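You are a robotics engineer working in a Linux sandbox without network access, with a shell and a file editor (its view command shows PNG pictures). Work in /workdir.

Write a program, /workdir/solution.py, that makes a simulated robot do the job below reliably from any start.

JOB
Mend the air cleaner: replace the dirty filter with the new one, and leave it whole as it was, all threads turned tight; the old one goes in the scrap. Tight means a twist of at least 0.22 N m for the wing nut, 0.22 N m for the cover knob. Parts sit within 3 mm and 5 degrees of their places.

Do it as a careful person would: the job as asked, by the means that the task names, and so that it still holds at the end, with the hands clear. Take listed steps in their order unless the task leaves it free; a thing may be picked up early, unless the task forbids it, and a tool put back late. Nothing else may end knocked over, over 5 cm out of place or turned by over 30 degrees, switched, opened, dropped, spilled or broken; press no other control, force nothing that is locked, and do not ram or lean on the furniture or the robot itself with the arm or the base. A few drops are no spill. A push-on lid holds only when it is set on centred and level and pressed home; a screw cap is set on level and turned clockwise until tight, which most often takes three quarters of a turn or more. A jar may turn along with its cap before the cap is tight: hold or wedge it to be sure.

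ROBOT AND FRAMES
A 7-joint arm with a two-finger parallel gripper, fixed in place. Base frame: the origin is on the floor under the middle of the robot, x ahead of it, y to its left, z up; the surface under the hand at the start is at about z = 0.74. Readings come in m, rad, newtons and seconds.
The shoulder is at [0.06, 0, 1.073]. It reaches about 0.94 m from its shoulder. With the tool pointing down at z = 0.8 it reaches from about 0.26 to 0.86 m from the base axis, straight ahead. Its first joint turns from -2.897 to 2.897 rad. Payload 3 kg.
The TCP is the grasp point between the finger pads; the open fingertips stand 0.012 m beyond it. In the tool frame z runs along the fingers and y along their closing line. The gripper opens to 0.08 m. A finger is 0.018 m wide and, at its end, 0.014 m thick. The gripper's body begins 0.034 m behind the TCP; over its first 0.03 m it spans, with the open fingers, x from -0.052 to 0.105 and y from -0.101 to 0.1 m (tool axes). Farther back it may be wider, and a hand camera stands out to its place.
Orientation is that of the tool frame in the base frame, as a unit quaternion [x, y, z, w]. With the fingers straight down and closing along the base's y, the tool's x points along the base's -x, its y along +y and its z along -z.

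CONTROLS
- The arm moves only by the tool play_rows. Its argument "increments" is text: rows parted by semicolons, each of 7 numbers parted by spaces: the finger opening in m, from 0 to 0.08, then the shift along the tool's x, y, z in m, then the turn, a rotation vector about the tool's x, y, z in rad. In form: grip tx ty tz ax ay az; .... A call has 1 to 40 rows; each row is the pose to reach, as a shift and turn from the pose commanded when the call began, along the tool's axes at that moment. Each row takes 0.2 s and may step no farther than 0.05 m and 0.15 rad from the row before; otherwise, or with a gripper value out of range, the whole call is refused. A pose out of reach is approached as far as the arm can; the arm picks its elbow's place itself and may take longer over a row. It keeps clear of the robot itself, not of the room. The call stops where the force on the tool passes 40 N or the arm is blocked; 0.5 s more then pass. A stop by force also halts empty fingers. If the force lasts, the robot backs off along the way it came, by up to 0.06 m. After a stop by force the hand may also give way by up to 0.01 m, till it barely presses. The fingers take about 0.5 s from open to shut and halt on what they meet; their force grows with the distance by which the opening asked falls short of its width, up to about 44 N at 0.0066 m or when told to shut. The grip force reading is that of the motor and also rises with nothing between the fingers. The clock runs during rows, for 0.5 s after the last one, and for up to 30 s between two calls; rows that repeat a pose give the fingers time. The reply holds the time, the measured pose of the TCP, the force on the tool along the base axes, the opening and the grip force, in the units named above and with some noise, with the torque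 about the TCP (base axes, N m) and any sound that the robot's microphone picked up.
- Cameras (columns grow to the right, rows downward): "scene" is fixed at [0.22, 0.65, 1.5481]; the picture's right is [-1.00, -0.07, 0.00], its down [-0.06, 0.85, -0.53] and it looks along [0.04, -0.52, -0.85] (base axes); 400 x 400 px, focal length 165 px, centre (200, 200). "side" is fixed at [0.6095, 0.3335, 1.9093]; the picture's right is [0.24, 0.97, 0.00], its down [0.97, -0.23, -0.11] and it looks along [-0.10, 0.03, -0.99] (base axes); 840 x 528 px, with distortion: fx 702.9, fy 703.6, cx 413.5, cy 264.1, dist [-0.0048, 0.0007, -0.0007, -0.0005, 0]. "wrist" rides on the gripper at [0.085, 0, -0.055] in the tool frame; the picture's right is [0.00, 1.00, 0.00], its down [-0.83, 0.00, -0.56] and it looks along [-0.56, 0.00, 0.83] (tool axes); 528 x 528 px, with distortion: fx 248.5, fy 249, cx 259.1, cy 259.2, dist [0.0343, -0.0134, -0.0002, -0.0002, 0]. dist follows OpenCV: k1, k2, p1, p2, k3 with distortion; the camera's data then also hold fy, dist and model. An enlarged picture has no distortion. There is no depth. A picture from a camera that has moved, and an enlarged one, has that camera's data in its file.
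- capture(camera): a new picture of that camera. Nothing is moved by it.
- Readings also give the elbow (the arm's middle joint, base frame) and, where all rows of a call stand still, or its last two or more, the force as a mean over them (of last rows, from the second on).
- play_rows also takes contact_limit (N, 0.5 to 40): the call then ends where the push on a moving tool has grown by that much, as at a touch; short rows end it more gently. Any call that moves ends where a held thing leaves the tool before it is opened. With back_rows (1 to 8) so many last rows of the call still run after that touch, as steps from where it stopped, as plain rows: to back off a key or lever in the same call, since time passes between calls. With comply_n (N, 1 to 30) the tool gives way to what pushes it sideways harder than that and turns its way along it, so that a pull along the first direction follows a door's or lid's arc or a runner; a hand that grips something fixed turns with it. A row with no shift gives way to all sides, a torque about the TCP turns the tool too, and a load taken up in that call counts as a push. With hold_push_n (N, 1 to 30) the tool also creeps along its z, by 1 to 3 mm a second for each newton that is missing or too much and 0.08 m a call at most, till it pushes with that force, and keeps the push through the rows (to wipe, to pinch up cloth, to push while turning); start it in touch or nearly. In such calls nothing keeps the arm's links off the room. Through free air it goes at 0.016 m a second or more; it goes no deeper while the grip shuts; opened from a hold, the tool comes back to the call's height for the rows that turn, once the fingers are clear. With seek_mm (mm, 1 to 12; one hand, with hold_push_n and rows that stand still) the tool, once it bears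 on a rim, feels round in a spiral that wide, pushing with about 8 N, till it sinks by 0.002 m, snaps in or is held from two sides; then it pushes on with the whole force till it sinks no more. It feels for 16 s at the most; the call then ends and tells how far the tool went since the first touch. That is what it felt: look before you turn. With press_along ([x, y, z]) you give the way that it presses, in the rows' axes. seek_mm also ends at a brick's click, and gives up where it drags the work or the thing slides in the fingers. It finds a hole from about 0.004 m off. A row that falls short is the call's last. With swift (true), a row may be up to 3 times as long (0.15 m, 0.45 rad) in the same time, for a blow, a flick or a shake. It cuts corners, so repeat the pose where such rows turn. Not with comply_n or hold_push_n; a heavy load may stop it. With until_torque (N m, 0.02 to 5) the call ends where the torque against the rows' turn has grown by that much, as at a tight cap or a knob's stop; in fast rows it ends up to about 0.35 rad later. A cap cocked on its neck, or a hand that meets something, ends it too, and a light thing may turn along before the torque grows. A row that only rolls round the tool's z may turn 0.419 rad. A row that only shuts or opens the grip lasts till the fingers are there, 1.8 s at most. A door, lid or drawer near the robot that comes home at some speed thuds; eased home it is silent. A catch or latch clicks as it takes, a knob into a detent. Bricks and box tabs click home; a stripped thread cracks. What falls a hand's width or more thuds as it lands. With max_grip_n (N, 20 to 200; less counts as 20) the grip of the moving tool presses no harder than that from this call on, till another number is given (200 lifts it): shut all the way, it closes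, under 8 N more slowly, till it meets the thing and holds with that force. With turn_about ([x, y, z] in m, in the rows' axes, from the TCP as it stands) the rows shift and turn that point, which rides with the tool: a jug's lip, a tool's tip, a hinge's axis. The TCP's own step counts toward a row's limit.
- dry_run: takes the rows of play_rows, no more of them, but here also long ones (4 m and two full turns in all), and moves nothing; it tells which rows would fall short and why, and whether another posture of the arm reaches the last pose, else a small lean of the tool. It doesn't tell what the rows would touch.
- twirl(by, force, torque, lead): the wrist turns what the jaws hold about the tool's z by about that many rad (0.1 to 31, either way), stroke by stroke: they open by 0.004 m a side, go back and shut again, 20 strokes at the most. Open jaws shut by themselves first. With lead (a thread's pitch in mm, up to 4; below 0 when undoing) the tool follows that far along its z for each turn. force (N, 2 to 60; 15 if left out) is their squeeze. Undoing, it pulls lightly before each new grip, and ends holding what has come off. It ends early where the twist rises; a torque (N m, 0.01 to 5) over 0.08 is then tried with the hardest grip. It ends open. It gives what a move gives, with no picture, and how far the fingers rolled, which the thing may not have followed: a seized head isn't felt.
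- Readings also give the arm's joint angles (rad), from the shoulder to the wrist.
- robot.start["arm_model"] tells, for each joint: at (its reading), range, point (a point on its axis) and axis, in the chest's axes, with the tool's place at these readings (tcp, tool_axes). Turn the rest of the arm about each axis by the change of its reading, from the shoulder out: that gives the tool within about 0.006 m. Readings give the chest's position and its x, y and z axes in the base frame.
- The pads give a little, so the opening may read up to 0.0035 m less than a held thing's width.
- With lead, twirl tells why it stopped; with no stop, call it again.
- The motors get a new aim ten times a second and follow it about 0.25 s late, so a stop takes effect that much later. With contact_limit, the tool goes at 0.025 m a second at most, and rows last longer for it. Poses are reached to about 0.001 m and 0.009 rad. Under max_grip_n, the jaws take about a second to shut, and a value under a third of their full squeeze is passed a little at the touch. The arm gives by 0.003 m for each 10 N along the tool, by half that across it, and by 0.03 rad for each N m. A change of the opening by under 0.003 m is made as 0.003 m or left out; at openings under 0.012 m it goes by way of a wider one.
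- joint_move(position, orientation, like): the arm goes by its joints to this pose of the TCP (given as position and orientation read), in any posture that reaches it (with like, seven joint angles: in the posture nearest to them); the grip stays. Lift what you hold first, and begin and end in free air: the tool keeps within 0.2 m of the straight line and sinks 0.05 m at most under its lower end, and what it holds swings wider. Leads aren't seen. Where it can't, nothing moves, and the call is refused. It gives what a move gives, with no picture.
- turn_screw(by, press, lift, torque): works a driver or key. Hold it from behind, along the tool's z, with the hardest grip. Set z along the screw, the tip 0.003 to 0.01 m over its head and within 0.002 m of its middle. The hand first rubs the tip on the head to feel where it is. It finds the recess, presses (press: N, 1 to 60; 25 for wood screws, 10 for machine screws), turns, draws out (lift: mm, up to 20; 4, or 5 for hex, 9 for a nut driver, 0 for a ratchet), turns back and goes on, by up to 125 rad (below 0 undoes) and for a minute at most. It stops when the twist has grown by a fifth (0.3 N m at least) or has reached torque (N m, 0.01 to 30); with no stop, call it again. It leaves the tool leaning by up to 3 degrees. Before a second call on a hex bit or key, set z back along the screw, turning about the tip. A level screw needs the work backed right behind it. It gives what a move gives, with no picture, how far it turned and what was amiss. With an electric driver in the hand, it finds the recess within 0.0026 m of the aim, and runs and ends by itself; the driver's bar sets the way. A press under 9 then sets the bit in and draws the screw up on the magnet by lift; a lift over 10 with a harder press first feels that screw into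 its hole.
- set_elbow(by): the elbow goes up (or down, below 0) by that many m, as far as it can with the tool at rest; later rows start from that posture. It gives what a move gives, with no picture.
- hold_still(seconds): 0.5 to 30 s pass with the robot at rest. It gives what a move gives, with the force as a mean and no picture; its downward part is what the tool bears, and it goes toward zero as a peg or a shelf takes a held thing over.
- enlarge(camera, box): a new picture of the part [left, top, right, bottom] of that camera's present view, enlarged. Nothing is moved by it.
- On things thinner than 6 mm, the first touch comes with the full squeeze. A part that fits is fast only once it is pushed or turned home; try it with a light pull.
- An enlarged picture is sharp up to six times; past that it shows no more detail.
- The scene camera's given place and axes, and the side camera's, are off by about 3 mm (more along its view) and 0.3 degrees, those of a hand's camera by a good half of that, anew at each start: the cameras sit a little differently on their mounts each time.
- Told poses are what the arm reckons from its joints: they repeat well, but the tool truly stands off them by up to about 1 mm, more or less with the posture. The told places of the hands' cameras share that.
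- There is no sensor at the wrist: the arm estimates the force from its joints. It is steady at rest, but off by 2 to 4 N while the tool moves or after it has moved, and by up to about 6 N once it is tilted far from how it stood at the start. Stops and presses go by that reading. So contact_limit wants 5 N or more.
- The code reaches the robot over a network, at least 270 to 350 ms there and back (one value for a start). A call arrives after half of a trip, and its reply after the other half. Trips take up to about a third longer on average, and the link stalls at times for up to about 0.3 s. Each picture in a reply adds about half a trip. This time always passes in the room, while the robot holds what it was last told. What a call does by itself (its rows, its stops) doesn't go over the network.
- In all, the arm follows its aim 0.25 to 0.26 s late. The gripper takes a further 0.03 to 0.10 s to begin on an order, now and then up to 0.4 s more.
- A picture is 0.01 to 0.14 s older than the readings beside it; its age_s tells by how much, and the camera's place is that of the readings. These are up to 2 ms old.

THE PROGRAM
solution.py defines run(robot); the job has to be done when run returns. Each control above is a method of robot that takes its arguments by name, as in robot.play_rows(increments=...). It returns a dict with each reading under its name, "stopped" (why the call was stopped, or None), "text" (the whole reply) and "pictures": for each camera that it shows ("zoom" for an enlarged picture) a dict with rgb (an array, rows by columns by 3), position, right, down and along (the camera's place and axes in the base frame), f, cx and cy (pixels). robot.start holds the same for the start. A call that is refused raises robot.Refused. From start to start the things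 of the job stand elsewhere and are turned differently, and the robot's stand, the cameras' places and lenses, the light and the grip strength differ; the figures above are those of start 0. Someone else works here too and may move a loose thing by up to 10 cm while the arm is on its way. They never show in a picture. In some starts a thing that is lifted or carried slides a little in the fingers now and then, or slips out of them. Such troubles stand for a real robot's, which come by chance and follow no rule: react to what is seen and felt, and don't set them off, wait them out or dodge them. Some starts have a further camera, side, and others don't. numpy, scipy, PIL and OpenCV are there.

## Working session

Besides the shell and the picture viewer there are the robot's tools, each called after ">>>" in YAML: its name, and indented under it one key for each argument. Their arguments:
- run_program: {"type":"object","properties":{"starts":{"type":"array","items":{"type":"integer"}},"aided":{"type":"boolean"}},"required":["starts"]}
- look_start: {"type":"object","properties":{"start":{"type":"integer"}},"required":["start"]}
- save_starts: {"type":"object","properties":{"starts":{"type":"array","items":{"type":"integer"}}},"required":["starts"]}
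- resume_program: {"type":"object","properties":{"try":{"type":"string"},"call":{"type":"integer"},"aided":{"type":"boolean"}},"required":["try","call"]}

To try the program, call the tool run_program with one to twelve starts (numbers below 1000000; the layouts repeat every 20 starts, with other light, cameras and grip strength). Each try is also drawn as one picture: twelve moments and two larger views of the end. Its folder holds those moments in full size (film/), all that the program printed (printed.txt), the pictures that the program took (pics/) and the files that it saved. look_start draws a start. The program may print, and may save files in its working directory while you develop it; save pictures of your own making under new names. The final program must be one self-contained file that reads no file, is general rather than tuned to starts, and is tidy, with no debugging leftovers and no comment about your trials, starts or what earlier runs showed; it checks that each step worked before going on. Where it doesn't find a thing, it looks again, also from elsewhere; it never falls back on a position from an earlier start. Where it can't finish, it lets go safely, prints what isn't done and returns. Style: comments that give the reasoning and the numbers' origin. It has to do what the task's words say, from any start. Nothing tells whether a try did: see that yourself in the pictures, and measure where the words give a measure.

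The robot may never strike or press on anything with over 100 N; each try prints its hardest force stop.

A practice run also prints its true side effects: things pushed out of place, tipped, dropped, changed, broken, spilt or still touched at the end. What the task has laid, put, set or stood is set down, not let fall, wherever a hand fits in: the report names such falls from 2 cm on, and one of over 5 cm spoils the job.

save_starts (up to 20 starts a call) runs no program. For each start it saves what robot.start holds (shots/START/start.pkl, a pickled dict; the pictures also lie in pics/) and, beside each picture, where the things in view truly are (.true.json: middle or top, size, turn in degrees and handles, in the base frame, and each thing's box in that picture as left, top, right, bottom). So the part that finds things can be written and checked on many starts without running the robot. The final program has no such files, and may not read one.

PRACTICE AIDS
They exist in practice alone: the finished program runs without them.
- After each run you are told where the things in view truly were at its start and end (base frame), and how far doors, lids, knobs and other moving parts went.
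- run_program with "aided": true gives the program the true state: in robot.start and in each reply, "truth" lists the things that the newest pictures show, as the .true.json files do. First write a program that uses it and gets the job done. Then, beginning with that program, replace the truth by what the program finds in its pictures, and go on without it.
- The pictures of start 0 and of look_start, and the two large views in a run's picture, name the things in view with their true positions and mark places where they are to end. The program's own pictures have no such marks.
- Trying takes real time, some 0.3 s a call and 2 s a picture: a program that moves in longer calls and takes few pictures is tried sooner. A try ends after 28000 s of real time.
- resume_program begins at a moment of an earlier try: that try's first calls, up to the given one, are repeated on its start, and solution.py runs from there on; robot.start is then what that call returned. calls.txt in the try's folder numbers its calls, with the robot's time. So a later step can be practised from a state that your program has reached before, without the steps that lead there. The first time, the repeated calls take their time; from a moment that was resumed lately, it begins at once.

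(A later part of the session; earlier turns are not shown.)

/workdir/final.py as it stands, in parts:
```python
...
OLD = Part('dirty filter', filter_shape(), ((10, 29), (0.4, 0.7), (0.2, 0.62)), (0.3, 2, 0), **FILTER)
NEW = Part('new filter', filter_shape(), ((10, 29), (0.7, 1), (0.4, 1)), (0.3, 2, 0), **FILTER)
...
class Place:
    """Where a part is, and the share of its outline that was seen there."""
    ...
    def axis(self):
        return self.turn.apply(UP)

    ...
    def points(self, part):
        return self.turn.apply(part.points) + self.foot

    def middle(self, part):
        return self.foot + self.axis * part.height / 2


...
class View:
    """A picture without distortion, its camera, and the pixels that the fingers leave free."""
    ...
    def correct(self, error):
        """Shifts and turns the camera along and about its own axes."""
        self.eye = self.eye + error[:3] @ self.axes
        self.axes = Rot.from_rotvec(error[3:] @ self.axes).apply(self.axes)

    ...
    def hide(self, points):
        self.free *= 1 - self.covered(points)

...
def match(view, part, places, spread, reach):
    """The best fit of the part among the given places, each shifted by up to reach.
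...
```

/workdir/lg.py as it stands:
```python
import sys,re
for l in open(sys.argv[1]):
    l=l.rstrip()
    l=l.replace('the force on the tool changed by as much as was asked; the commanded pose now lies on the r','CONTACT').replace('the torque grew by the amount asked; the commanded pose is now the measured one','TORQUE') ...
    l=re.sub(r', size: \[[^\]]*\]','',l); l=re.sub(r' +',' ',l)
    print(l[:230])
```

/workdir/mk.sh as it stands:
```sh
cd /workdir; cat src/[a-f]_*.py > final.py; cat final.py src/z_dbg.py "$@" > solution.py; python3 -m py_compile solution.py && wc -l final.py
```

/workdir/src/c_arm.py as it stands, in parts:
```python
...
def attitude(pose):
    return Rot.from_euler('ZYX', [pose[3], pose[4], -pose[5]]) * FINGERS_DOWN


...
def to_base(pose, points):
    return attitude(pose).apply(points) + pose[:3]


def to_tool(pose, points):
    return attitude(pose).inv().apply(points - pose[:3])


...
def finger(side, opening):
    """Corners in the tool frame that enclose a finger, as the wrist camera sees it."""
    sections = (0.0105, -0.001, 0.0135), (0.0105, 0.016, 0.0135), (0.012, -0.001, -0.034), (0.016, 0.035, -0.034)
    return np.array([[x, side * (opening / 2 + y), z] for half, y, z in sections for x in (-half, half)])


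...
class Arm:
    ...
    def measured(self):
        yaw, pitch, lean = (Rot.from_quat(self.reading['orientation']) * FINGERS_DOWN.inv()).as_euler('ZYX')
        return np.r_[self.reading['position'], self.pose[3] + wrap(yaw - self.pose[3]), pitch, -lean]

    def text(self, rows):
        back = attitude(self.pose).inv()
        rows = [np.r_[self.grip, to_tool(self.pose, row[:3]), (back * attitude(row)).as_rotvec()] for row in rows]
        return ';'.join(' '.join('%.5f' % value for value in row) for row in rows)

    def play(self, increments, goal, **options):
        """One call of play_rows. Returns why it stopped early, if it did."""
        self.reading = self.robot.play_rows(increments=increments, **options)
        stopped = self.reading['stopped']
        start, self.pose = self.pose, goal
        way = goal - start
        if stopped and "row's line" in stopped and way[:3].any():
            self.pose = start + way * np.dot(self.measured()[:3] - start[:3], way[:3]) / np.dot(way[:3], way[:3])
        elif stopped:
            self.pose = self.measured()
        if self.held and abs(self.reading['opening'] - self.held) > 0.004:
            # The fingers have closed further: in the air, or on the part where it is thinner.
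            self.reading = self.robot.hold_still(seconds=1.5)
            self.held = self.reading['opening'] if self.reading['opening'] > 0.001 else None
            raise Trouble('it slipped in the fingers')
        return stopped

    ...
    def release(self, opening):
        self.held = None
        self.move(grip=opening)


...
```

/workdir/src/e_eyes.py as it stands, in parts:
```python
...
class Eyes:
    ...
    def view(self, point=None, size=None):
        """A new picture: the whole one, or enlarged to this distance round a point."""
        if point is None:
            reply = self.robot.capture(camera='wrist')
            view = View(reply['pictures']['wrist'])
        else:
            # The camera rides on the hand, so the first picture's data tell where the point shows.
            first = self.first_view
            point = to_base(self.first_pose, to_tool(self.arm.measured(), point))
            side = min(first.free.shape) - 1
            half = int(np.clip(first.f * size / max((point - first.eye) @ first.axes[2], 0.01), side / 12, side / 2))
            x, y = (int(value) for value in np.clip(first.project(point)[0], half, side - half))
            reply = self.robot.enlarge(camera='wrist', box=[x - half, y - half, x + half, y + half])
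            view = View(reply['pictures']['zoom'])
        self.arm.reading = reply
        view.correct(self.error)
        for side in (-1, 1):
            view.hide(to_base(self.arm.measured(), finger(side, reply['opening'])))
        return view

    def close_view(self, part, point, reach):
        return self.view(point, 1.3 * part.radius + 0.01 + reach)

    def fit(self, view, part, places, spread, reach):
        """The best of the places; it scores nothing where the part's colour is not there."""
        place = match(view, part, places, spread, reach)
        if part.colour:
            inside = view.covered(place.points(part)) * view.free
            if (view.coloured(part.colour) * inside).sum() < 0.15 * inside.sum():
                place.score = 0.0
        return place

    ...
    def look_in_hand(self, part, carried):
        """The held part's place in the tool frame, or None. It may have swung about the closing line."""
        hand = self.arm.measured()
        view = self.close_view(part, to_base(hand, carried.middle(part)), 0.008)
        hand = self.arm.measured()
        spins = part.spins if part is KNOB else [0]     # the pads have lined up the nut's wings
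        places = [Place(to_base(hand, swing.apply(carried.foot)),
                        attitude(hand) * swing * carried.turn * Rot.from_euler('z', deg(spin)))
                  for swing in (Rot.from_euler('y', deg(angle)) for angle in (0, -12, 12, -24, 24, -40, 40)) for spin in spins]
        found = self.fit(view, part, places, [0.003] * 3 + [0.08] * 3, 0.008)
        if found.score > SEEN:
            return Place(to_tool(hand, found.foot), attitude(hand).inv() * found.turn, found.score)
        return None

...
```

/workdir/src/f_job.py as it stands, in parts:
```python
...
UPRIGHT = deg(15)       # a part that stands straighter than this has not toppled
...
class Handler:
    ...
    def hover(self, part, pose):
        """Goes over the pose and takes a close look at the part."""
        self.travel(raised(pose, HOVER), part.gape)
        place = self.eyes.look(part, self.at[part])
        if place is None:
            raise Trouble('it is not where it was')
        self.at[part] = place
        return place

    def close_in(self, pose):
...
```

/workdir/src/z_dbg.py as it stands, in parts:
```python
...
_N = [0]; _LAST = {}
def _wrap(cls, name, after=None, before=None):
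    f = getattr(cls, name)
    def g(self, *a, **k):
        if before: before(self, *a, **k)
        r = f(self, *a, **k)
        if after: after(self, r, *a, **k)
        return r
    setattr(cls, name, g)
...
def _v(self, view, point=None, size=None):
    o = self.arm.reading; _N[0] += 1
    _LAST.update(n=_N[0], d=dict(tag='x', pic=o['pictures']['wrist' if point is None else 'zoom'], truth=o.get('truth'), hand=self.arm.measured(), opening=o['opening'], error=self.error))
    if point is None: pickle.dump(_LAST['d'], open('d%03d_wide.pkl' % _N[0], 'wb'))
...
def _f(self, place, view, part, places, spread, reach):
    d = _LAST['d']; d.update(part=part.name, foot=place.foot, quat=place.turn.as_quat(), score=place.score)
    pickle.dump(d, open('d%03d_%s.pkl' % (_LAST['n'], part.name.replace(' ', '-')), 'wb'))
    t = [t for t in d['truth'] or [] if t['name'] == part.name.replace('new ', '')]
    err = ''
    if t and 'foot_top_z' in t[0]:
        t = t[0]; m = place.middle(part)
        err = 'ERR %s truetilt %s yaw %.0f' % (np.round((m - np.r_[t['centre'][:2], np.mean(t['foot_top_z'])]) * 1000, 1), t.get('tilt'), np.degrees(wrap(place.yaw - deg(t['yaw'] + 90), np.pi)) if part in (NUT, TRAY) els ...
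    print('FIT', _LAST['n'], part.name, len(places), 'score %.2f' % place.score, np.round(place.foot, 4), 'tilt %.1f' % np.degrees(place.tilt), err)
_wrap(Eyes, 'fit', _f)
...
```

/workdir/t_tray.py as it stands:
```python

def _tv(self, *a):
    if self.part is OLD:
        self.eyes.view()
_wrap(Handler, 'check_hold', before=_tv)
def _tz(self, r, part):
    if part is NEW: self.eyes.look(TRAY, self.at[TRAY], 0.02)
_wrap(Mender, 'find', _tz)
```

```bash
cd /workdir && python3 - <<'E'
s=open('src/e_eyes.py').read()
s=s.replace("""        if point is None:
            reply = self.robot.capture(camera='wrist')
            view = View(reply['pictures']['wrist'])
""","""        hand = self.arm.measured()
        if point is None:
            view = View(self.robot.capture(camera='wrist')['pictures']['wrist'])
""")
s=s.replace("to_tool(self.arm.measured(), point))","to_tool(hand, point))")
s=s.replace("""            reply = self.robot.enlarge(camera='wrist', box=[x - half, y - half, x + half, y + half])
            view = View(reply['pictures']['zoom'])
        self.arm.reading = reply
""","""            view = View(self.robot.enlarge(camera='wrist', box=[x - half, y - half, x + half, y + half])['pictures']['zoom'])
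""")
s=s.replace("view.hide(to_base(self.arm.measured(), finger(side, reply['opening'])))","view.hide(to_base(hand, finger(side, self.arm.reading['opening'])))")
s=s.replace("""0.008)
        hand = self.arm.measured()
        spins""","""0.008)
        spins""")
open('src/e_eyes.py','w').write(s)
s=open('src/z_dbg.py').read()
s=s.replace("""    o = self.arm.reading; _N[0] += 1
""","""    o = _LAST['reply']; _N[0] += 1
    pic = o['pictures']['wrist' if point is None else 'zoom']
    _LAST['lag'] = np.round((to_tool(self.arm.measured(), np.array(pic['position'])) - to_tool(self.first_pose, self.first_view.eye)) * 1000, 1)
""").replace("opening=o['opening'], error","opening=self.arm.reading['opening'], error").replace("np.degrees(place.tilt), err)","np.degrees(place.tilt), err, 'lag', _LAST['lag'])")
s+='''
def _hook(self, robot, arm):
    for name in ('capture', 'enlarge'):
        def g(f=getattr(robot, name), **k):
            _LAST['reply'] = f(**k); return _LAST['reply']
        setattr(robot, name, g)
_wrap(Eyes, '__init__', before=_hook)
'''
open('src/z_dbg.py','w').write(s)
E
sh mk.sh t_tray.py
```

```text
1307 final.py
```

>>> run_program:
  starts: [22,34]
  aided: true

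```text
start 22: the program ran to its end; ended at 57 s after 74 calls; force stops 0; side effects: none; picture: runs/026_start22/film.png
truly, at the start (base frame, m): filter middle [0.583, 0.254, 0.756], turned -9.0 degrees; filter cover middle [0.575, 0.1, 0.817], turned -90.0 degrees; cover knob middle [0.575, 0.1, 0.862], turned -90.0 degrees; scrap top [0.575, -0.125, 0.744], turned -90.0 degrees; scrap tray middle [0.575, -0.125, 0.755], turned -90.0 degrees
truly, at the end (base frame, m): filter middle [0.583, 0.254, 0.756], turned -9.0 degrees; filter cover middle [0.575, 0.1, 0.817], turned -90.0 degrees; cover knob middle [0.575, 0.1, 0.862], turned -90.0 degrees; scrap top [0.575, -0.125, 0.744], turned -90.0 degrees; scrap tray middle [0.575, -0.125, 0.755], turned -90.0 degrees
z -0.05 g 0.0801 0.0  
FIT 13 cover knob 4 score 0.82 [0.5749 0.0993 0.8515] tilt 2.0 ERR [-0.5 -0.7  1.5] truetilt 0 yaw 0 lag [ 0.2 -0.4 -0. ]
NOREACH [0.576 0.099 0.916] [180.   0.   0.]
NOREACH [0.576 0.099 0.916] [180.   0.   0.]
cover knob: it is out of reach
STEP recover cover knob 30.5
     33.6 [0.3457 0.105  1.02  ] [-1.4  0.   0. ]  -> [0.3458, 0.1048, 1.0201] F [-1.7, -1.1, -0.8] Tz -0.09 g 0.0539 0.1  
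STEP find cover knob 33.6
     36.5 [0.3456 0.1049 1.02  ] [-1.4  0.   0. ]  -> [0.3458, 0.1048, 1.0201] F [-1.6, -1.1, -0.9] Tz -0.09 g 0.0801 0.0  
FIT 15 cover knob 4 score 0.84 [0.5755 0.0991 0.8512] tilt 2.3 ERR [-0.  -0.8  1.2] truetilt 0 yaw 0 lag [ 0.1 -0.5 -0. ]
NOREACH [0.576 0.099 0.916] [180.   0.   0.]
NOREACH [0.576 0.099 0.916] [180.   0.   0.]
cover knob: it is out of reach
STEP recover cover knob 36.5
     39.7 [0.3457 0.1049 1.02  ] [-1.4  0.   0. ]  -> [0.3458, 0.1048, 1.0201] F [-1.7, -1.1, -0.9] Tz -0.09 g 0.0539 0.1  
STEP find cover knob 39.7
     42.5 [0.3456 0.1049 1.02  ] [-1.4  0.   0. ]  -> [0.3458, 0.1048, 1.0201] F [-1.7, -1.1, -0.9] Tz -0.08 g 0.0801 0.1  
FIT 17 cover knob 4 score 0.84 [0.5755 0.0991 0.8512] tilt 2.2 ERR [ 0.  -0.8  1.2] truetilt 0 yaw 0 lag [ 0.1 -0.5 -0. ]
NOREACH [0.576 0.099 0.916] [180.   0.   0.]
NOREACH [0.576 0.099 0.916] [180.   0.   0.]
cover knob: it is out of reach
STEP recover cover knob 42.5
     45.6 [0.3457 0.1049 1.02  ] [-1.4  0.   0. ]  -> [0.3458, 0.1048, 1.0201] F [-1.7, -1.1, -0.9] Tz -0.1 g 0.0539 0.1  
STEP find cover knob 45.6
     48.5 [0.3456 0.1049 1.02  ] [-1.4  0.   0. ]  -> [0.3458, 0.1048, 1.0201] F [-1.7, -1.1, -0.9] Tz -0.1 g 0.0801 0.0  
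FIT 19 cover knob 4 score 0.86 [0.5756 0.099  0.8511] tilt 2.2 ERR [ 0.1 -0.9  1.1] truetilt 0 yaw 0 lag [ 0.1 -0.5 -0. ]
NOREACH [0.576 0.099 0.916] [180.   0.   0.]
NOREACH [0.576 0.099 0.916] [180.   0.   0.]
cover knob: it is out of reach
STEP recover cover knob 48.5
     51.6 [0.3457 0.1049 1.02  ] [-1.4  0.   0. ]  -> [0.3454, 0.1047, 1.0199] F [-0.9, -0.2, -1.2] Tz -0.13 g 0.0539 0.0  
STEP find cover knob 51.6
     54.5 [0.3456 0.1049 1.02  ] [-1.4  0.   0. ]  -> [0.3454, 0.1047, 1.02] F [-0.9, -0.1, -1.2] Tz -0.14 g 0.0801 0.1  
FIT 21 cover knob 4 score 0.84 [0.5753 0.0997 0.8512] tilt 2.2 ERR [-0.2 -0.4  1.2] truetilt 0 yaw 0 lag [-0.1 -0.1  0.1]
NOREACH [0.576 0.099 0.916] [180.   0.   0.]
NOREACH [0.576 0.099 0.916] [180.   0.   0.]
cover knob: it is out of reach
Not done: the cover knob gave trouble again and again

start 34: the program ran to its end; ended at 434 s after 233 calls; force stops 0; side effects: none; picture: runs/026_start34/film.png
truly, at the start (base frame, m): filter middle [0.511, 0.512, 0.756], turned -42.0 degrees; filter cover middle [0.477, 0.619, 0.817], turned -45.0 degrees; cover knob middle [0.477, 0.619, 0.862], turned -45.0 degrees; scrap top [0.636, 0.46, 0.744], turned -45.0 degrees
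truly, at the end (base frame, m): filter middle [0.511, 0.512, 0.756], turned -42.0 degrees; filter cover middle [0.363, 0.463, 0.773], turned -40.0 degrees; wing nut middle [0.48, 0.315, 0.749], turned -35.0 degrees; cover knob middle [0.301, 0.615, 0.752], turned -150.0 degrees; dirty filter middle [0.636, 0.455, 0.76], turned -59.0 degrees; scrap top [0.636, 0.46, 0.744], turned -45.0 degrees; scrap tray middle [0.636, 0.46, 0.755], turned -45.0 degrees
  35.    0. ] {'max_grip_n': 200} -> [0.4749, 0.618, 0.8141] F [-0.9, 1.9, -0.4] Tz 0.0 g 0.0551 38.1  
FIT 34 dirty filter 7 score 0.79 [0.4777 0.6185 0.7837] tilt 0.7 ERR [ 0.8 -0.4 -0.8] truetilt 0 yaw 0 lag [ 0.2  0.3 -0.2]
INHAND [-15.1   0.2  26.5] [35.6 -0.2]
NOREACH [0.635 0.457 0.777] [74. 30.  0.]
NOREACH [0.635 0.457 0.777] [74. 30.  0.]
NOREACH [0.636 0.456 0.777] [-1. 30.  0.]
NOREACH [0.636 0.456 0.777] [-1. 30.  0.]
CHOSE [0.634 0.456 0.779] [135.  25.   0.] room 0.007
    413.2 [0.634  0.4559 0.7989] [179.2  25.    0. ]  -> [0.6338, 0.4557, 0.7998] F [-1.0, 1.9, 0.2] Tz -0.09 g 0.0551 38.1  
FIT 36 dirty filter 7 score 0.81 [0.6311 0.4557 0.7683] tilt 9.9 ERR [-0.3 -0.3 -1.9] truetilt 10 yaw 0 lag [ 0.4 -0.  -0. ]
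INHAND [-15.9  -0.   27.3] [35.2  0.2]
    416.5 [0.6345 0.4558 0.7677] [179.2  25.    0. ] {'contact_limit': 5} -> [0.6342, 0.4553, 0.7786] F [0.0, 2.1, -0.3] Tz -0.05 g 0.0551 38.2 stopped in row 7: the force on the tool changed by as much as was asked; the commanded pose now lies on the ro 
    417.7 [0.6343 0.4558 0.7786] [179.2  25.   -0. ]  -> [0.634, 0.4563, 0.7784] F [-0.1, 2.2, -0.9] Tz -0.04 g 0.0742 0.0  
    418.9 [0.6343 0.4558 0.8236] [179.2  25.   -0. ]  -> [0.6337, 0.4557, 0.8237] F [-1.0, 1.5, 0.4] Tz -0.05 g 0.0742 0.2  
FIT 37 dirty filter 1 score 0.57 [0.6338 0.4547 0.7428] tilt 10.1 ERR [ 0.5 -0.1 -1.9] truetilt 0 yaw 0 lag [ 0.4 -0.   0.3]
STEP find dirty filter 418.9
    425.7 [0.3127 0.4583 1.02  ] [44.2  0.   0. ]  -> [0.313, 0.4585, 1.02] F [-0.3, 0.8, -0.5] Tz 0.08 g 0.0742 0.0  
    426.9 [0.3128 0.4584 1.02  ] [44.2 -0.  -0. ]  -> [0.3131, 0.4585, 1.0199] F [-0.3, 0.7, -0.5] Tz 0.08 g 0.08 0.0  
FIT 39 dirty filter 1 score 0.62 [0.6389 0.4544 0.7431] tilt 1.7 ERR [ 3.4 -0.5 -1.4] truetilt 0 yaw 0 lag [-0.2 -0.  -0.3]
FIT 40 dirty filter 1 score 0.00 [0.4756 0.5995 0.7812] tilt 3.5 ERR [-159.7  143.9   36.7] truetilt 0 yaw 0 lag [-0.2 -0.  -0.3]
FIT 41 dirty filter 2 score 0.81 [0.6436 0.455  0.7712] tilt 179.3 ERR [ 7.8  0.  -4.3] truetilt 0 yaw 0 lag [-0.2 -0.  -0.3]
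STEP put_on new filter 426.9
STEP find new filter 426.9
    432.0 [0.3127 0.4583 1.02  ] [44.2  0.   0. ]  -> [0.3131, 0.4585, 1.0199] F [-0.3, 0.7, -0.6] Tz 0.08 g 0.08 0.0  
FIT 43 new filter 1 score 0.87 [0.5147 0.5121 0.7695] tilt 179.8 ERR [ 3.7  0.1 -2. ] truetilt 0 yaw 0 lag [-0.2 -0.  -0.3]
FIT 44 scrap tray 30 score 0.73 [0.6382 0.4603 0.7384] tilt 1.3 ERR [ 2.5  0.3 -1.6] truetilt 0 yaw -1 lag [-0.2 -0.  -0.3]
Not done: toppled
```

```bash
cd /workdir && grep -v "^  " runs/026_start34/printed.txt | cut -c1-150 | head -70; grep -h "^  " runs/026_start34/printed.txt | sed -n 20,30p | python3 lg.py /dev/stdin
```

```text
FIT 1 cover knob 4 score 0.82 [0.4777 0.6171 0.8503] tilt 1.7 ERR [ 0.4 -2.1  0.3] truetilt 0 yaw 0 lag [-0.1 -0.3 -0.2]
FIT 3 cover knob 4 score 0.82 [0.4776 0.6171 0.8504] tilt 1.7 ERR [ 0.3 -2.1  0.4] truetilt 0 yaw 0 lag [-0.1  0.  -0.3]
CLEANER True [0.4776 0.6171 0.8504] heading 44.2
STEP find new filter 9.2
FIT 6 new filter 2 score 0.86 [0.5139 0.5109 0.7693] tilt 179.7 ERR [ 2.8 -1.1 -2.2] truetilt 0 yaw 0 lag [-0.3 -0.3  0. ]
FIT 7 scrap tray 30 score 0.78 [0.6378 0.4591 0.7374] tilt 1.0 ERR [ 2.  -1.1 -2.6] truetilt 0 yaw 1 lag [-0.3 -0.3  0. ]
FIT 8 cover knob 4 score 0.80 [0.4777 0.6193 0.8497] tilt 0.0 ERR [ 0.7  0.3 -0.3] truetilt 0 yaw 0 lag [ 0.3  0.4 -0.3]
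FIT 9 cover knob 4 score 0.78 [0.4772 0.6187 0.8494] tilt 0.0 ERR [ 0.2 -0.3 -0.6] truetilt 0 yaw 0 lag [ 0.4  0.7 -0.5]
FIT 10 cover knob 4 score 0.80 [0.4782 0.6186 0.8496] tilt 0.0 ERR [ 1.2 -0.4 -0.4] truetilt 0 yaw 0 lag [-0.1 -0.4  0.1]
FIT 11 cover knob 4 score 0.70 [0.478  0.6184 0.8498] tilt 0.1 ERR [ 1.  -0.6 -0.2] truetilt 0 yaw 0 lag [-0.2 -0.6 -0.1]
FIT 12 cover knob 4 score 0.78 [0.4775 0.6177 0.8504] tilt 0.0 ERR [ 0.5 -1.3  0.4] truetilt 0 yaw 0 lag [ 0.1  0.1 -0.9]
FIT 13 cover knob 4 score 0.70 [0.4769 0.6185 0.8504] tilt 0.1 ERR [-0.1 -0.5  0.4] truetilt 0 yaw 0 lag [-0.2 -0.2 -0.3]
CAL [0.4777 0.6186 0.85  ] [ 0.4 -0.1  0.1 -3.3 -0.  -0.1]
STEP take_off cover knob 35.4
FIT 14 cover knob 4 score 0.73 [0.4776 0.6179 0.8503] tilt 2.6 ERR [ 0.6 -0.6  0.3] truetilt 0 yaw 0 lag [-0.1  0.1 -0.1]
FIT 15 cover knob 28 score 0.72 [0.4775 0.6181 0.8599] tilt 0.6 ERR [-0.7 -0.8 -0.6] truetilt 0 yaw 0 lag [ 0.7 -0.  -0. ]
INHAND [-0.3  0.1 21.6] [-0.3 -0.2]
CHOSE [0.301 0.614 0.762] [183.  -0.   0.] room 0.028
FIT 16 cover knob 28 score 0.80 [0.3005 0.6124 0.7595] tilt 0.9 ERR [-0.5 -1.4 -1. ] truetilt 1 yaw 0 lag [ 0.7  0.4 -0.2]
INHAND [-1.5  0.5 22. ] [ 0.4 -0.2]
FIT 17 cover knob 4 score 0.86 [0.3012 0.6145 0.739 ] tilt 0.3 ERR [ 0.2 -0.4 -1. ] truetilt 0 yaw 0 lag [ 0.8  0.8 -0.4]
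STEP take_off filter cover 169.3
NOREACH [0.478 0.619 0.843] [44.  0.  0.]
NOREACH [0.478 0.619 0.843] [44.  0.  0.]
NOREACH [0.478 0.619 0.843] [44. 35.  0.]
NOREACH [0.478 0.619 0.843] [44. 35.  0.]
filter cover: no pose of the hand reaches it
STEP recover filter cover 169.3
STEP find filter cover 172.4
NOREACH [0.313 0.458 1.02 ] [44.  0.  0.]
NOREACH [0.313 0.458 1.02 ] [44.  0.  0.]
NOREACH [0.474 0.364 1.02 ] [44.  0.  0.]
NOREACH [0.474 0.364 1.02 ] [44.  0.  0.]
NOREACH [0.223 0.622 1.02 ] [44.  0.  0.]
NOREACH [0.223 0.622 1.02 ] [44.  0.  0.]
FIT 19 filter cover 1 score 0.77 [0.4772 0.6191 0.7831] tilt 0.4 ERR [-0.   0.  -0.9] truetilt 0 yaw 0 lag [0.5 0.1 0.1]
STEP take_off filter cover 179.8
CHOSE [0.477 0.619 0.842] [0. 0. 0.] room 0.015
FIT 20 filter cover 1 score 0.82 [0.4781 0.6187 0.7836] tilt 0.1 ERR [ 1.2 -0.2 -0.4] truetilt 0 yaw 0 lag [ 0.1 -0.4 -0.5]
FIT 21 filter cover 7 score 0.84 [0.4791 0.6181 0.7838] tilt 0.3 ERR [ 0.9  0.1 -0.2] truetilt 0 yaw 0 lag [-0.1 -0.1 -0.4]
INHAND [-0.1 -0.5 58.9] [0.1 0.3]
CHOSE [0.355 0.472 0.799] [0. 0. 0.] room 0.064
filter cover: it slipped in the fingers
STEP recover filter cover 198.8
STEP find filter cover 200.2
FIT 23 filter cover 1 score 0.83 [0.4861 0.6143 0.7942] tilt 11.6 ERR [ 2.8  1.6 -1. ] truetilt 12 yaw 0 lag [-0.2 -0.3 -0.2]
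STEP take_off filter cover 204.1
CHOSE [0.495 0.606 0.852] [0. 0. 0.] room 0.006
FIT 24 filter cover 1 score 0.82 [0.4841 0.6135 0.7947] tilt 11.7 ERR [ 0.9  0.8 -0.5] truetilt 12 yaw 0 lag [ 0.2  0.1 -0.1]
FIT 25 filter cover 7 score 0.91 [0.4876 0.6126 0.7965] tilt 5.7 ERR [ 1.2 -0.3 -0.2] truetilt 6 yaw 0 lag [ 0.3 -0.1  0.1]
INHAND [-0.2  4.3 61.7] [ 1.3 -4.7]
CHOSE [0.357 0.472 0.805] [0. 1. 0.] room 0.069
FIT 26 filter cover 7 score 0.89 [0.3543 0.4739 0.7637] tilt 4.7 ERR [ 0.9  0.8 -0.4] truetilt 5 yaw 0 lag [-0.   0.2  0. ]
INHAND [-1.4  4.5 61.7] [ 2.2 -4.6]
FIT 27 filter cover 1 score 0.83 [0.3638 0.4631 0.7392] tilt 0.2 ERR [ 0.6  0.1 -0.8] truetilt 0 yaw 0 lag [ 0.   0.1 -0.2]
STEP take_off wing nut 228.8
FIT 28 wing nut 30 score 0.77 [0.4777 0.6187 0.8158] tilt 0.2 ERR [ 0.7 -0.3 -0.2] truetilt 0 yaw 0 lag [ 0.2 -0.1 -0.2]
FIT 29 wing nut 7 score 0.71 [0.4774 0.6183 0.8288] tilt 2.6 ERR [ 0.7 -0.5  0.3] truetilt 0 yaw 1 lag [-0.2 -0.3 -0.4]
INHAND [ 0.2 -0.1 15.6] [-2.3 -1. ]
CHOSE [0.48  0.314 0.756] [11. -2.  0.] room 0.036
FIT 30 wing nut 7 score 0.78 [0.4807 0.3152 0.7589] tilt 1.7 ERR [ 0.5  1.  -0.6] truetilt 2 yaw 0 lag [ 0.3 -0.1 -0.2]
INHAND [-0.7 -0.  16.6] [-0.3 -0.2]
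FIT 31 wing nut 30 score 0.84 [0.4804 0.3151 0.7394] tilt 0.2 ERR [ 0.4  0.1 -0.6] truetilt 0 yaw 0 lag [-0.2 -0.3 -0.5]
STEP take_off dirty filter 389.0
CHOSE [0.475 0.618 0.814] [150.  35.   0.] room 0.000
FIT 32 dirty filter 1 score 0.93 [0.4778 0.6185 0.7839] tilt 0.5 ERR [ 0.9 -0.4 -0.6] truetilt 0 yaw 0 lag [ 0.4  0.3 -0.3]
FIT 34 dirty filter 7 score 0.79 [0.4777 0.6185 0.7837] tilt 0.7 ERR [ 0.8 -0.4 -0.8] truetilt 0 yaw 0 lag [ 0.2  0.3 -0.2]
INHAND [-15.1   0.2  26.5] [35.6 -0.2]
NOREACH [0.635 0.457 0.777] [74. 30.  0.]
NOREACH [0.635 0.457 0.777] [74. 30.  0.]
 59.7 [0.4778 0.6186 0.8719] [212.3 -0. 0. ] -> [0.4771, 0.6184, 0.8725] F [-3.4, -2.2, 1.3] Tz 0.06 g 0.0348 38.1
 61.1 [0.4778 0.6186 0.8769] [212.3 -0. 0. ] {cl: 5} -> [0.4771, 0.6184, 0.8725] F [-1.1, 0.5, 1.0] Tz 0.07 g 0.0348 38.4 row 2: CONTACTo
 62.1 [0.4778 0.6186 0.8719] [212.3 -0. 0. ] -> [0.4771, 0.6184, 0.8725] F [-4.0, -2.6, 0.9] Tz 0.09 g 0.0348 37.7
 66.4 [0.4778 0.6186 0.8719] [-27.7 -0. 0. ] -> [0.4781, 0.6182, 0.8725] F [-1.0, 0.4, -0.3] Tz 0.04 g 0.0458 0.1
 67.4 [0.4777 0.6186 0.8726] [-27.7 0. 0. ] -> [0.4781, 0.6182, 0.8724] F [-1.6, 0.6, -0.3] Tz 0.06 g 0.0458 0.1
 68.6 [0.4779 0.6184 0.8725] [-27.6 0. 0.1] {mg: 200} -> [0.4781, 0.6183, 0.8724] F [-1.0, 1.4, -0.3] Tz 0.02 g 0.0344 38.1
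 72.0 [0.4779 0.6184 0.8725] [212.4 0. 0.1] -> [0.4767, 0.6185, 0.8728] F [-4.5, 0.0, -0.8] Tz 0.17 g 0.0344 38.2
 73.3 [0.4779 0.6184 0.8775] [212.4 0. 0.1] {cl: 5} -> [0.4767, 0.6185, 0.8728] F [-2.6, 1.7, -1.7] Tz 0.16 g 0.0344 38.1 row 2: CONTACTo
 74.3 [0.4779 0.6184 0.8725] [212.4 0. 0.1] -> [0.4767, 0.6185, 0.8728] F [-4.6, -0.6, -1.3] Tz 0.14 g 0.0344 37.9
 77.9 [0.4779 0.6184 0.8725] [-27.7 0. 0.1] -> [0.4779, 0.6183, 0.8727] F [0.2, 3.1, 1.2] Tz 0.06 g 0.0464 0.0
 78.9 [0.4777 0.6186 0.8733] [-27.7 0. 0. ] -> [0.4778, 0.6183, 0.8738] F [0.8, 2.2, 1.0] Tz 0.09 g 0.0464 0.1
```

```bash
cd /workdir && grep -B4 "it slipped" runs/026_start34/printed.txt | python3 lg.py /dev/stdin; python3 - <<'E'
s=open('src/c_arm.py').read()
a=s.index("    def text(self, rows):"); b=s.index("    def play(self")
s=s[:a]+'''    def text(self, rows):
        lines, last = [], np.zeros(3)
        for row in rows:
            turn = (attitude(self.pose).inv() * attitude(row)).as_rotvec()
            if np.linalg.norm(turn - last) > np.pi:     # past half a turn, go on the long way round
                turn *= 1 - 2 * np.pi / np.linalg.norm(turn)
            lines.append(' '.join('%.5f' % value for value in (self.grip, *to_tool(self.pose, row[:3]), *turn)))
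            last = turn
        return ';'.join(lines)

'''+s[b:]
open('src/c_arm.py','w').write(s)
s=open('src/e_eyes.py').read()
s=s.replace("""        hand = self.arm.measured()
        if point is None:""","""        first = self.first_view
        if point is None:""")
s=s.replace("""            first = self.first_view
            point = to_base(self.first_pose, to_tool(hand, point))""","""            point = to_base(self.first_pose, to_tool(self.arm.measured(), point))""")
s=s.replace("""        view.correct(self.error)
""","""        # The hand settles by up to 1 mm after a move's reply; the camera's place tells where it is now.
        turn = Rot.from_matrix(view.axes.T @ first.axes) * attitude(self.first_pose)
        position = view.eye - turn.apply(to_tool(self.first_pose, first.eye))
        self.arm.reading = {**self.arm.reading, 'position': position, 'orientation': turn.as_quat()}
        view.correct(self.error)
""")
s=s.replace("view.hide(to_base(hand, finger(side, self.arm.reading['opening'])))","view.hide(turn.apply(finger(side, self.arm.reading['opening'])) + position)")
s=s.replace("""        hand = self.arm.measured()
        view = self.close_view(part, to_base(hand, carried.middle(part)), 0.008)
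""","""        view = self.close_view(part, to_base(self.arm.measured(), carried.middle(part)), 0.008)
        hand = self.arm.measured()
""")
s=s.replace("""        place = match(view, part, places, spread, reach)
""","""        place = match(view, part, places, spread, reach)
        if part in (OLD, NEW) and place.axis[2] < -0.5:     # a filter's two ends are alike
            place = Place(place.foot + place.axis * part.height, place.turn * Rot.from_euler('x', np.pi), place.score)
""")
open('src/e_eyes.py','w').write(s)
s=open('src/f_job.py').read()
s=s.replace("""        self.at[part] = place
        self.arm.release(part.gape)
""","""        if place.tilt < 2 * UPRIGHT:    # it settles on its foot
            below = np.r_[place.middle(part)[:2], place.points(part)[:, 2].min()]
            place = Place(below, Rot.from_euler('z', place.yaw))
        self.at[part] = place
        self.arm.release(part.gape)
""")
open('src/f_job.py','w').write(s)
s=open('src/z_dbg.py').read()
s=s.replace(", err, 'lag', _LAST['lag'])",", err)")
s+='''
def _hook2(self, robot):
    def g(f=robot.dry_run, **k):
        try: r = f(**k)
        except robot.Refused as e: print('DRYREF', e); raise
        if not r['text'].startswith('every'): print('DRY', r['text'][:150].replace('\\n', '|'))
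        return r
    robot.dry_run = g
_wrap(Arm, '__init__', before=_hook2)
'''
open('src/z_dbg.py','w').write(s)
E
sh mk.sh t_tray.py
```

```text
FIT 21 filter cover 7 score 0.84 [0.4791 0.6181 0.7838] tilt 0.3 ERR [ 0.9 0.1 -0.2] truetilt 0 yaw 0 lag [-0.1 -0.1 -0.4]
INHAND [-0.1 -0.5 58.9] [0.1 0.3]
CHOSE [0.355 0.472 0.799] [0. 0. 0.] room 0.064
 198.8 [0.3551 0.4721 0.8192] [44.2 0.1 0. ] -> [0.4776, 0.6189, 0.9259] F [-0.6, 1.7, 0.6] Tz 0.08 g 0.0 29.1
filter cover: it slipped in the fingers
1320 final.py
```

>>> run_program:
  starts: [22,34]
  aided: true

```text
start 22: the program ran to its end; ended at 830 s after 388 calls; force stops 0; side effects: none; picture: runs/027_start22/film.png
truly, at the start (base frame, m): filter middle [0.583, 0.254, 0.756], turned -9.0 degrees; filter cover middle [0.575, 0.1, 0.817], turned -90.0 degrees; cover knob middle [0.575, 0.1, 0.862], turned -90.0 degrees; scrap top [0.575, -0.125, 0.744], turned -90.0 degrees; scrap tray middle [0.575, -0.125, 0.755], turned -90.0 degrees
truly, at the end (base frame, m): filter middle [0.575, 0.101, 0.8], turned -10.0 degrees; filter cover middle [0.575, 0.1, 0.817], turned -90.0 degrees; cover knob middle [0.575, 0.1, 0.862], turned -45.0 degrees; dirty filter middle [0.57, -0.125, 0.76], turned 150.0 degrees; scrap top [0.575, -0.125, 0.744], turned -90.0 degrees; scrap tray middle [0.575, -0.125, 0.755], turned -90.0 degrees
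.3, -0.1] Tz -0.08 g 0.0348 26.4  
    801.4 [0.5744 0.1002 0.8717] [169.9   0.1   0. ]  -> [0.5739, 0.1007, 0.8718] F [1.5, -1.2, -1.6] Tz 0.1 g 0.0458 0.0  
    802.5 [0.5745 0.1001 0.8711] [169.9   0.    0. ]  -> [0.5739, 0.1005, 0.8718] F [1.9, -0.5, -1.7] Tz 0.07 g 0.0458 0.1  
    805.8 [0.5742 0.1003 0.8714] [-30.2   0.    0. ] {'until_torque': 0.5, 'max_grip_n': 200} -> [0.576, 0.0992, 0.8707] F [5.1, 0.2, -0.6] Tz 0.07 g 0.0345 26.4  
    809.4 [0.5742 0.1003 0.8714] [169.9   0.    0. ]  -> [0.5742, 0.1004, 0.8715] F [-0.7, 0.2, 0.0] Tz -0.12 g 0.0455 0.0  
    810.4 [0.5745 0.1001 0.871 ] [169.9   0.    0. ]  -> [0.5739, 0.1001, 0.8704] F [0.5, 0.4, -0.1] Tz -0.11 g 0.0455 0.1  
    813.4 [0.5742 0.1001 0.8708] [-30.   -0.1  -0.1] {'until_torque': 0.5, 'max_grip_n': 200} -> [0.5744, 0.0999, 0.8702] F [-3.8, -0.6, -0.6] Tz -0.32 g 0.035 26.3 stopped in row 10: the torque grew by the amount asked; the commanded pose is now the measured one 
    814.6 [0.5744 0.0999 0.8702] [18.5  0.1 -0. ]  -> [0.5758, 0.1004, 0.8702] F [0.0, 0.8, -0.6] Tz 0.05 g 0.046 0.0  
    815.9 [0.5744 0.0999 0.8702] [18.5  0.1 -0. ]  -> [0.5757, 0.1004, 0.8702] F [0.7, 0.7, -0.6] Tz 0.0 g 0.035 27.1  
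    817.1 [0.5744 0.0999 0.8702] [11.5  0.1 -0. ]  -> [0.5757, 0.1003, 0.8702] F [-2.1, 1.5, -0.8] Tz 0.57 g 0.035 27.4  
    818.4 [0.5744 0.0999 0.8702] [ 4.5  0.1 -0. ]  -> [0.576, 0.1002, 0.8701] F [-0.1, -3.4, -1.1] Tz 0.23 g 0.0348 27.1  
    819.6 [0.5744 0.0999 0.8702] [-2.5  0.1 -0. ]  -> [0.576, 0.1001, 0.8701] F [0.2, -1.1, -1.4] Tz 0.38 g 0.0345 27.2  
    820.8 [0.5744 0.0999 0.8702] [-9.5  0.1 -0. ]  -> [0.5761, 0.1, 0.8701] F [-0.2, 0.3, -0.3] Tz 0.46 g 0.0345 27.0  
    822.0 [0.5744 0.0999 0.8702] [-16.5   0.1  -0. ]  -> [0.5763, 0.0996, 0.8701] F [0.4, -4.3, -0.2] Tz 0.76 g 0.0348 26.9  
TWIST True [0.0, 0.57, 0.23, 0.38, 0.46, 0.76]
    823.2 [0.5744 0.0999 0.8702] [-16.5   0.1  -0. ]  -> [0.576, 0.1008, 0.8704] F [-0.1, 0.4, -0.1] Tz -0.03 g 0.0537 0.1  
    824.4 [0.5744 0.0999 0.9152] [-16.5   0.1  -0. ]  -> [0.5752, 0.1003, 0.9151] F [-0.5, -0.1, -1.2] Tz 0.03 g 0.0537 0.1  
FIT 66 cover knob 4 score 0.82 [0.5745 0.1    0.8502] tilt 0.4 ERR [-0.6 -0.   0.2] truetilt 0 yaw 0
STEP find dirty filter 824.4
    829.0 [0.3445 0.1063 1.02  ] [-1.5  0.   0. ]  -> [0.3454, 0.1054, 1.0188] F [-0.4, -1.2, -1.2] Tz -0.2 g 0.0796 0.0  
FIT 68 dirty filter 1 score 0.75 [ 0.5733 -0.128   0.7405] tilt 0.6 ERR [ 3.1 -3.  -4. ] truetilt 0 yaw 0
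The air cleaner is mended.

start 34: the program ran to its end; ended at 401 s after 200 calls; force stops 0; side effects: none; picture: runs/027_start34/film.png
truly, at the start (base frame, m): filter middle [0.511, 0.512, 0.756], turned -42.0 degrees; filter cover middle [0.477, 0.619, 0.817], turned -45.0 degrees; cover knob middle [0.477, 0.619, 0.862], turned -45.0 degrees; scrap top [0.636, 0.46, 0.744], turned -45.0 degrees
truly, at the end (base frame, m): filter middle [0.511, 0.512, 0.756], turned -42.0 degrees; filter cover middle [0.355, 0.471, 0.773], turned -42.0 degrees; wing nut middle [0.466, 0.329, 0.749], turned -50.0 degrees; cover knob middle [0.302, 0.616, 0.752], turned -150.0 degrees; dirty filter middle [0.479, 0.621, 0.842], turned 84.0 degrees; scrap top [0.636, 0.46, 0.744], turned -45.0 degrees; scrap tray middle [0.636, 0.46, 0.755], turned -45.0 degrees
 46 yaw 0
FIT 32 dirty filter 24 score 0.00 [0.4368 0.7946 0.7644] tilt 77.1 ERR [-54.6 182.3 -73.7] truetilt 46 yaw 0
FIT 32 dirty filter 52 score 0.00 [0.4169 0.7492 0.8036] tilt 76.9 ERR [-74.5 136.8 -34.4] truetilt 46 yaw 0
FIT 33 dirty filter 2 score 0.00 [0.7001 0.4306 0.7393] tilt 3.0 ERR [ 221.9 -190.7  -86.7] truetilt 46 yaw 0
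FIT 33 dirty filter 24 score 0.00 [0.7678 0.4383 0.7715] tilt 101.6 ERR [ 283.1 -196.8  -73.1] truetilt 46 yaw 0
FIT 33 dirty filter 52 score 0.00 [0.588  0.4032 0.8205] tilt 2.6 ERR [ 109.  -217.1   -5.5] truetilt 46 yaw 0
FIT 34 dirty filter 2 score 0.00 [0.8411 0.3116 0.7399] tilt 1.1 ERR [ 362.  -309.2  -86.1] truetilt 46 yaw 0
FIT 34 dirty filter 24 score 0.00 [0.8777 0.3168 0.768 ] tilt 90.5 ERR [ 383.8 -300.1  -73.7] truetilt 46 yaw 0
FIT 34 dirty filter 52 score 0.00 [0.7963 0.3176 0.8078] tilt 90.1 ERR [ 306.6 -292.2  -33.8] truetilt 46 yaw 0
    397.1 [0.4745 0.364  1.02  ] [44.3  0.   0. ]  -> [0.4746, 0.3638, 1.0197] F [-1.6, 0.9, -0.5] Tz 0.12 g 0.08 0.1  
FIT 36 dirty filter 1 score 0.00 [0.4705 0.6048 0.7848] tilt 2.9 ERR [ -9.  -15.7 -41.3] truetilt 46 yaw 0
FIT 37 dirty filter 2 score 0.19 [0.4777 0.741  0.74  ] tilt 8.5 ERR [ -3.  121.5 -86.1] truetilt 46 yaw 0
FIT 37 dirty filter 24 score 0.62 [0.4781 0.7459 0.771 ] tilt 101.2 ERR [ 12.  116.7 -73.6] truetilt 46 yaw 0
FIT 37 dirty filter 52 score 0.35 [0.4842 0.6651 0.8055] tilt 80.2 ERR [ 14.2  56.5 -33.4] truetilt 46 yaw 0
FIT 38 dirty filter 2 score 0.00 [0.3618 0.4553 0.7401] tilt 9.2 ERR [-117.7 -163.3  -86.1] truetilt 46 yaw 0
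FIT 38 dirty filter 24 score 0.00 [0.3633 0.4497 0.769 ] tilt 93.9 ERR [-120.7 -156.6  -73.6] truetilt 46 yaw 0
FIT 38 dirty filter 52 score 0.00 [0.3754 0.4231 0.8379] tilt 9.9 ERR [-103.4 -200.5   11.7] truetilt 46 yaw 0
FIT 39 dirty filter 2 score 0.00 [0.3479 0.4931 0.7387] tilt 2.2 ERR [-130.5 -127.9  -87.3] truetilt 46 yaw 0
FIT 39 dirty filter 24 score 0.00 [0.3436 0.4995 0.7643] tilt 82.1 ERR [-128.5 -135.2  -75. ] truetilt 46 yaw 0
FIT 39 dirty filter 52 score 0.00 [0.3555 0.4724 0.7671] tilt 3.8 ERR [-123.3 -147.5  -58.9] truetilt 46 yaw 0
FIT 40 dirty filter 2 score 0.00 [0.2888 0.7546 0.74  ] tilt 1.6 ERR [-189.8  133.6  -86. ] truetilt 46 yaw 0
FIT 40 dirty filter 24 score 0.00 [0.2833 0.7566 0.7676] tilt 88.5 ERR [-184.6  124.9  -73.5] truetilt 46 yaw 0
FIT 40 dirty filter 52 score 0.00 [0.328  0.6967 0.8081] tilt 89.7 ERR [-162.    86.6  -33.3] truetilt 46 yaw 0
STEP take_off dirty filter 397.1
Not done: toppled
```

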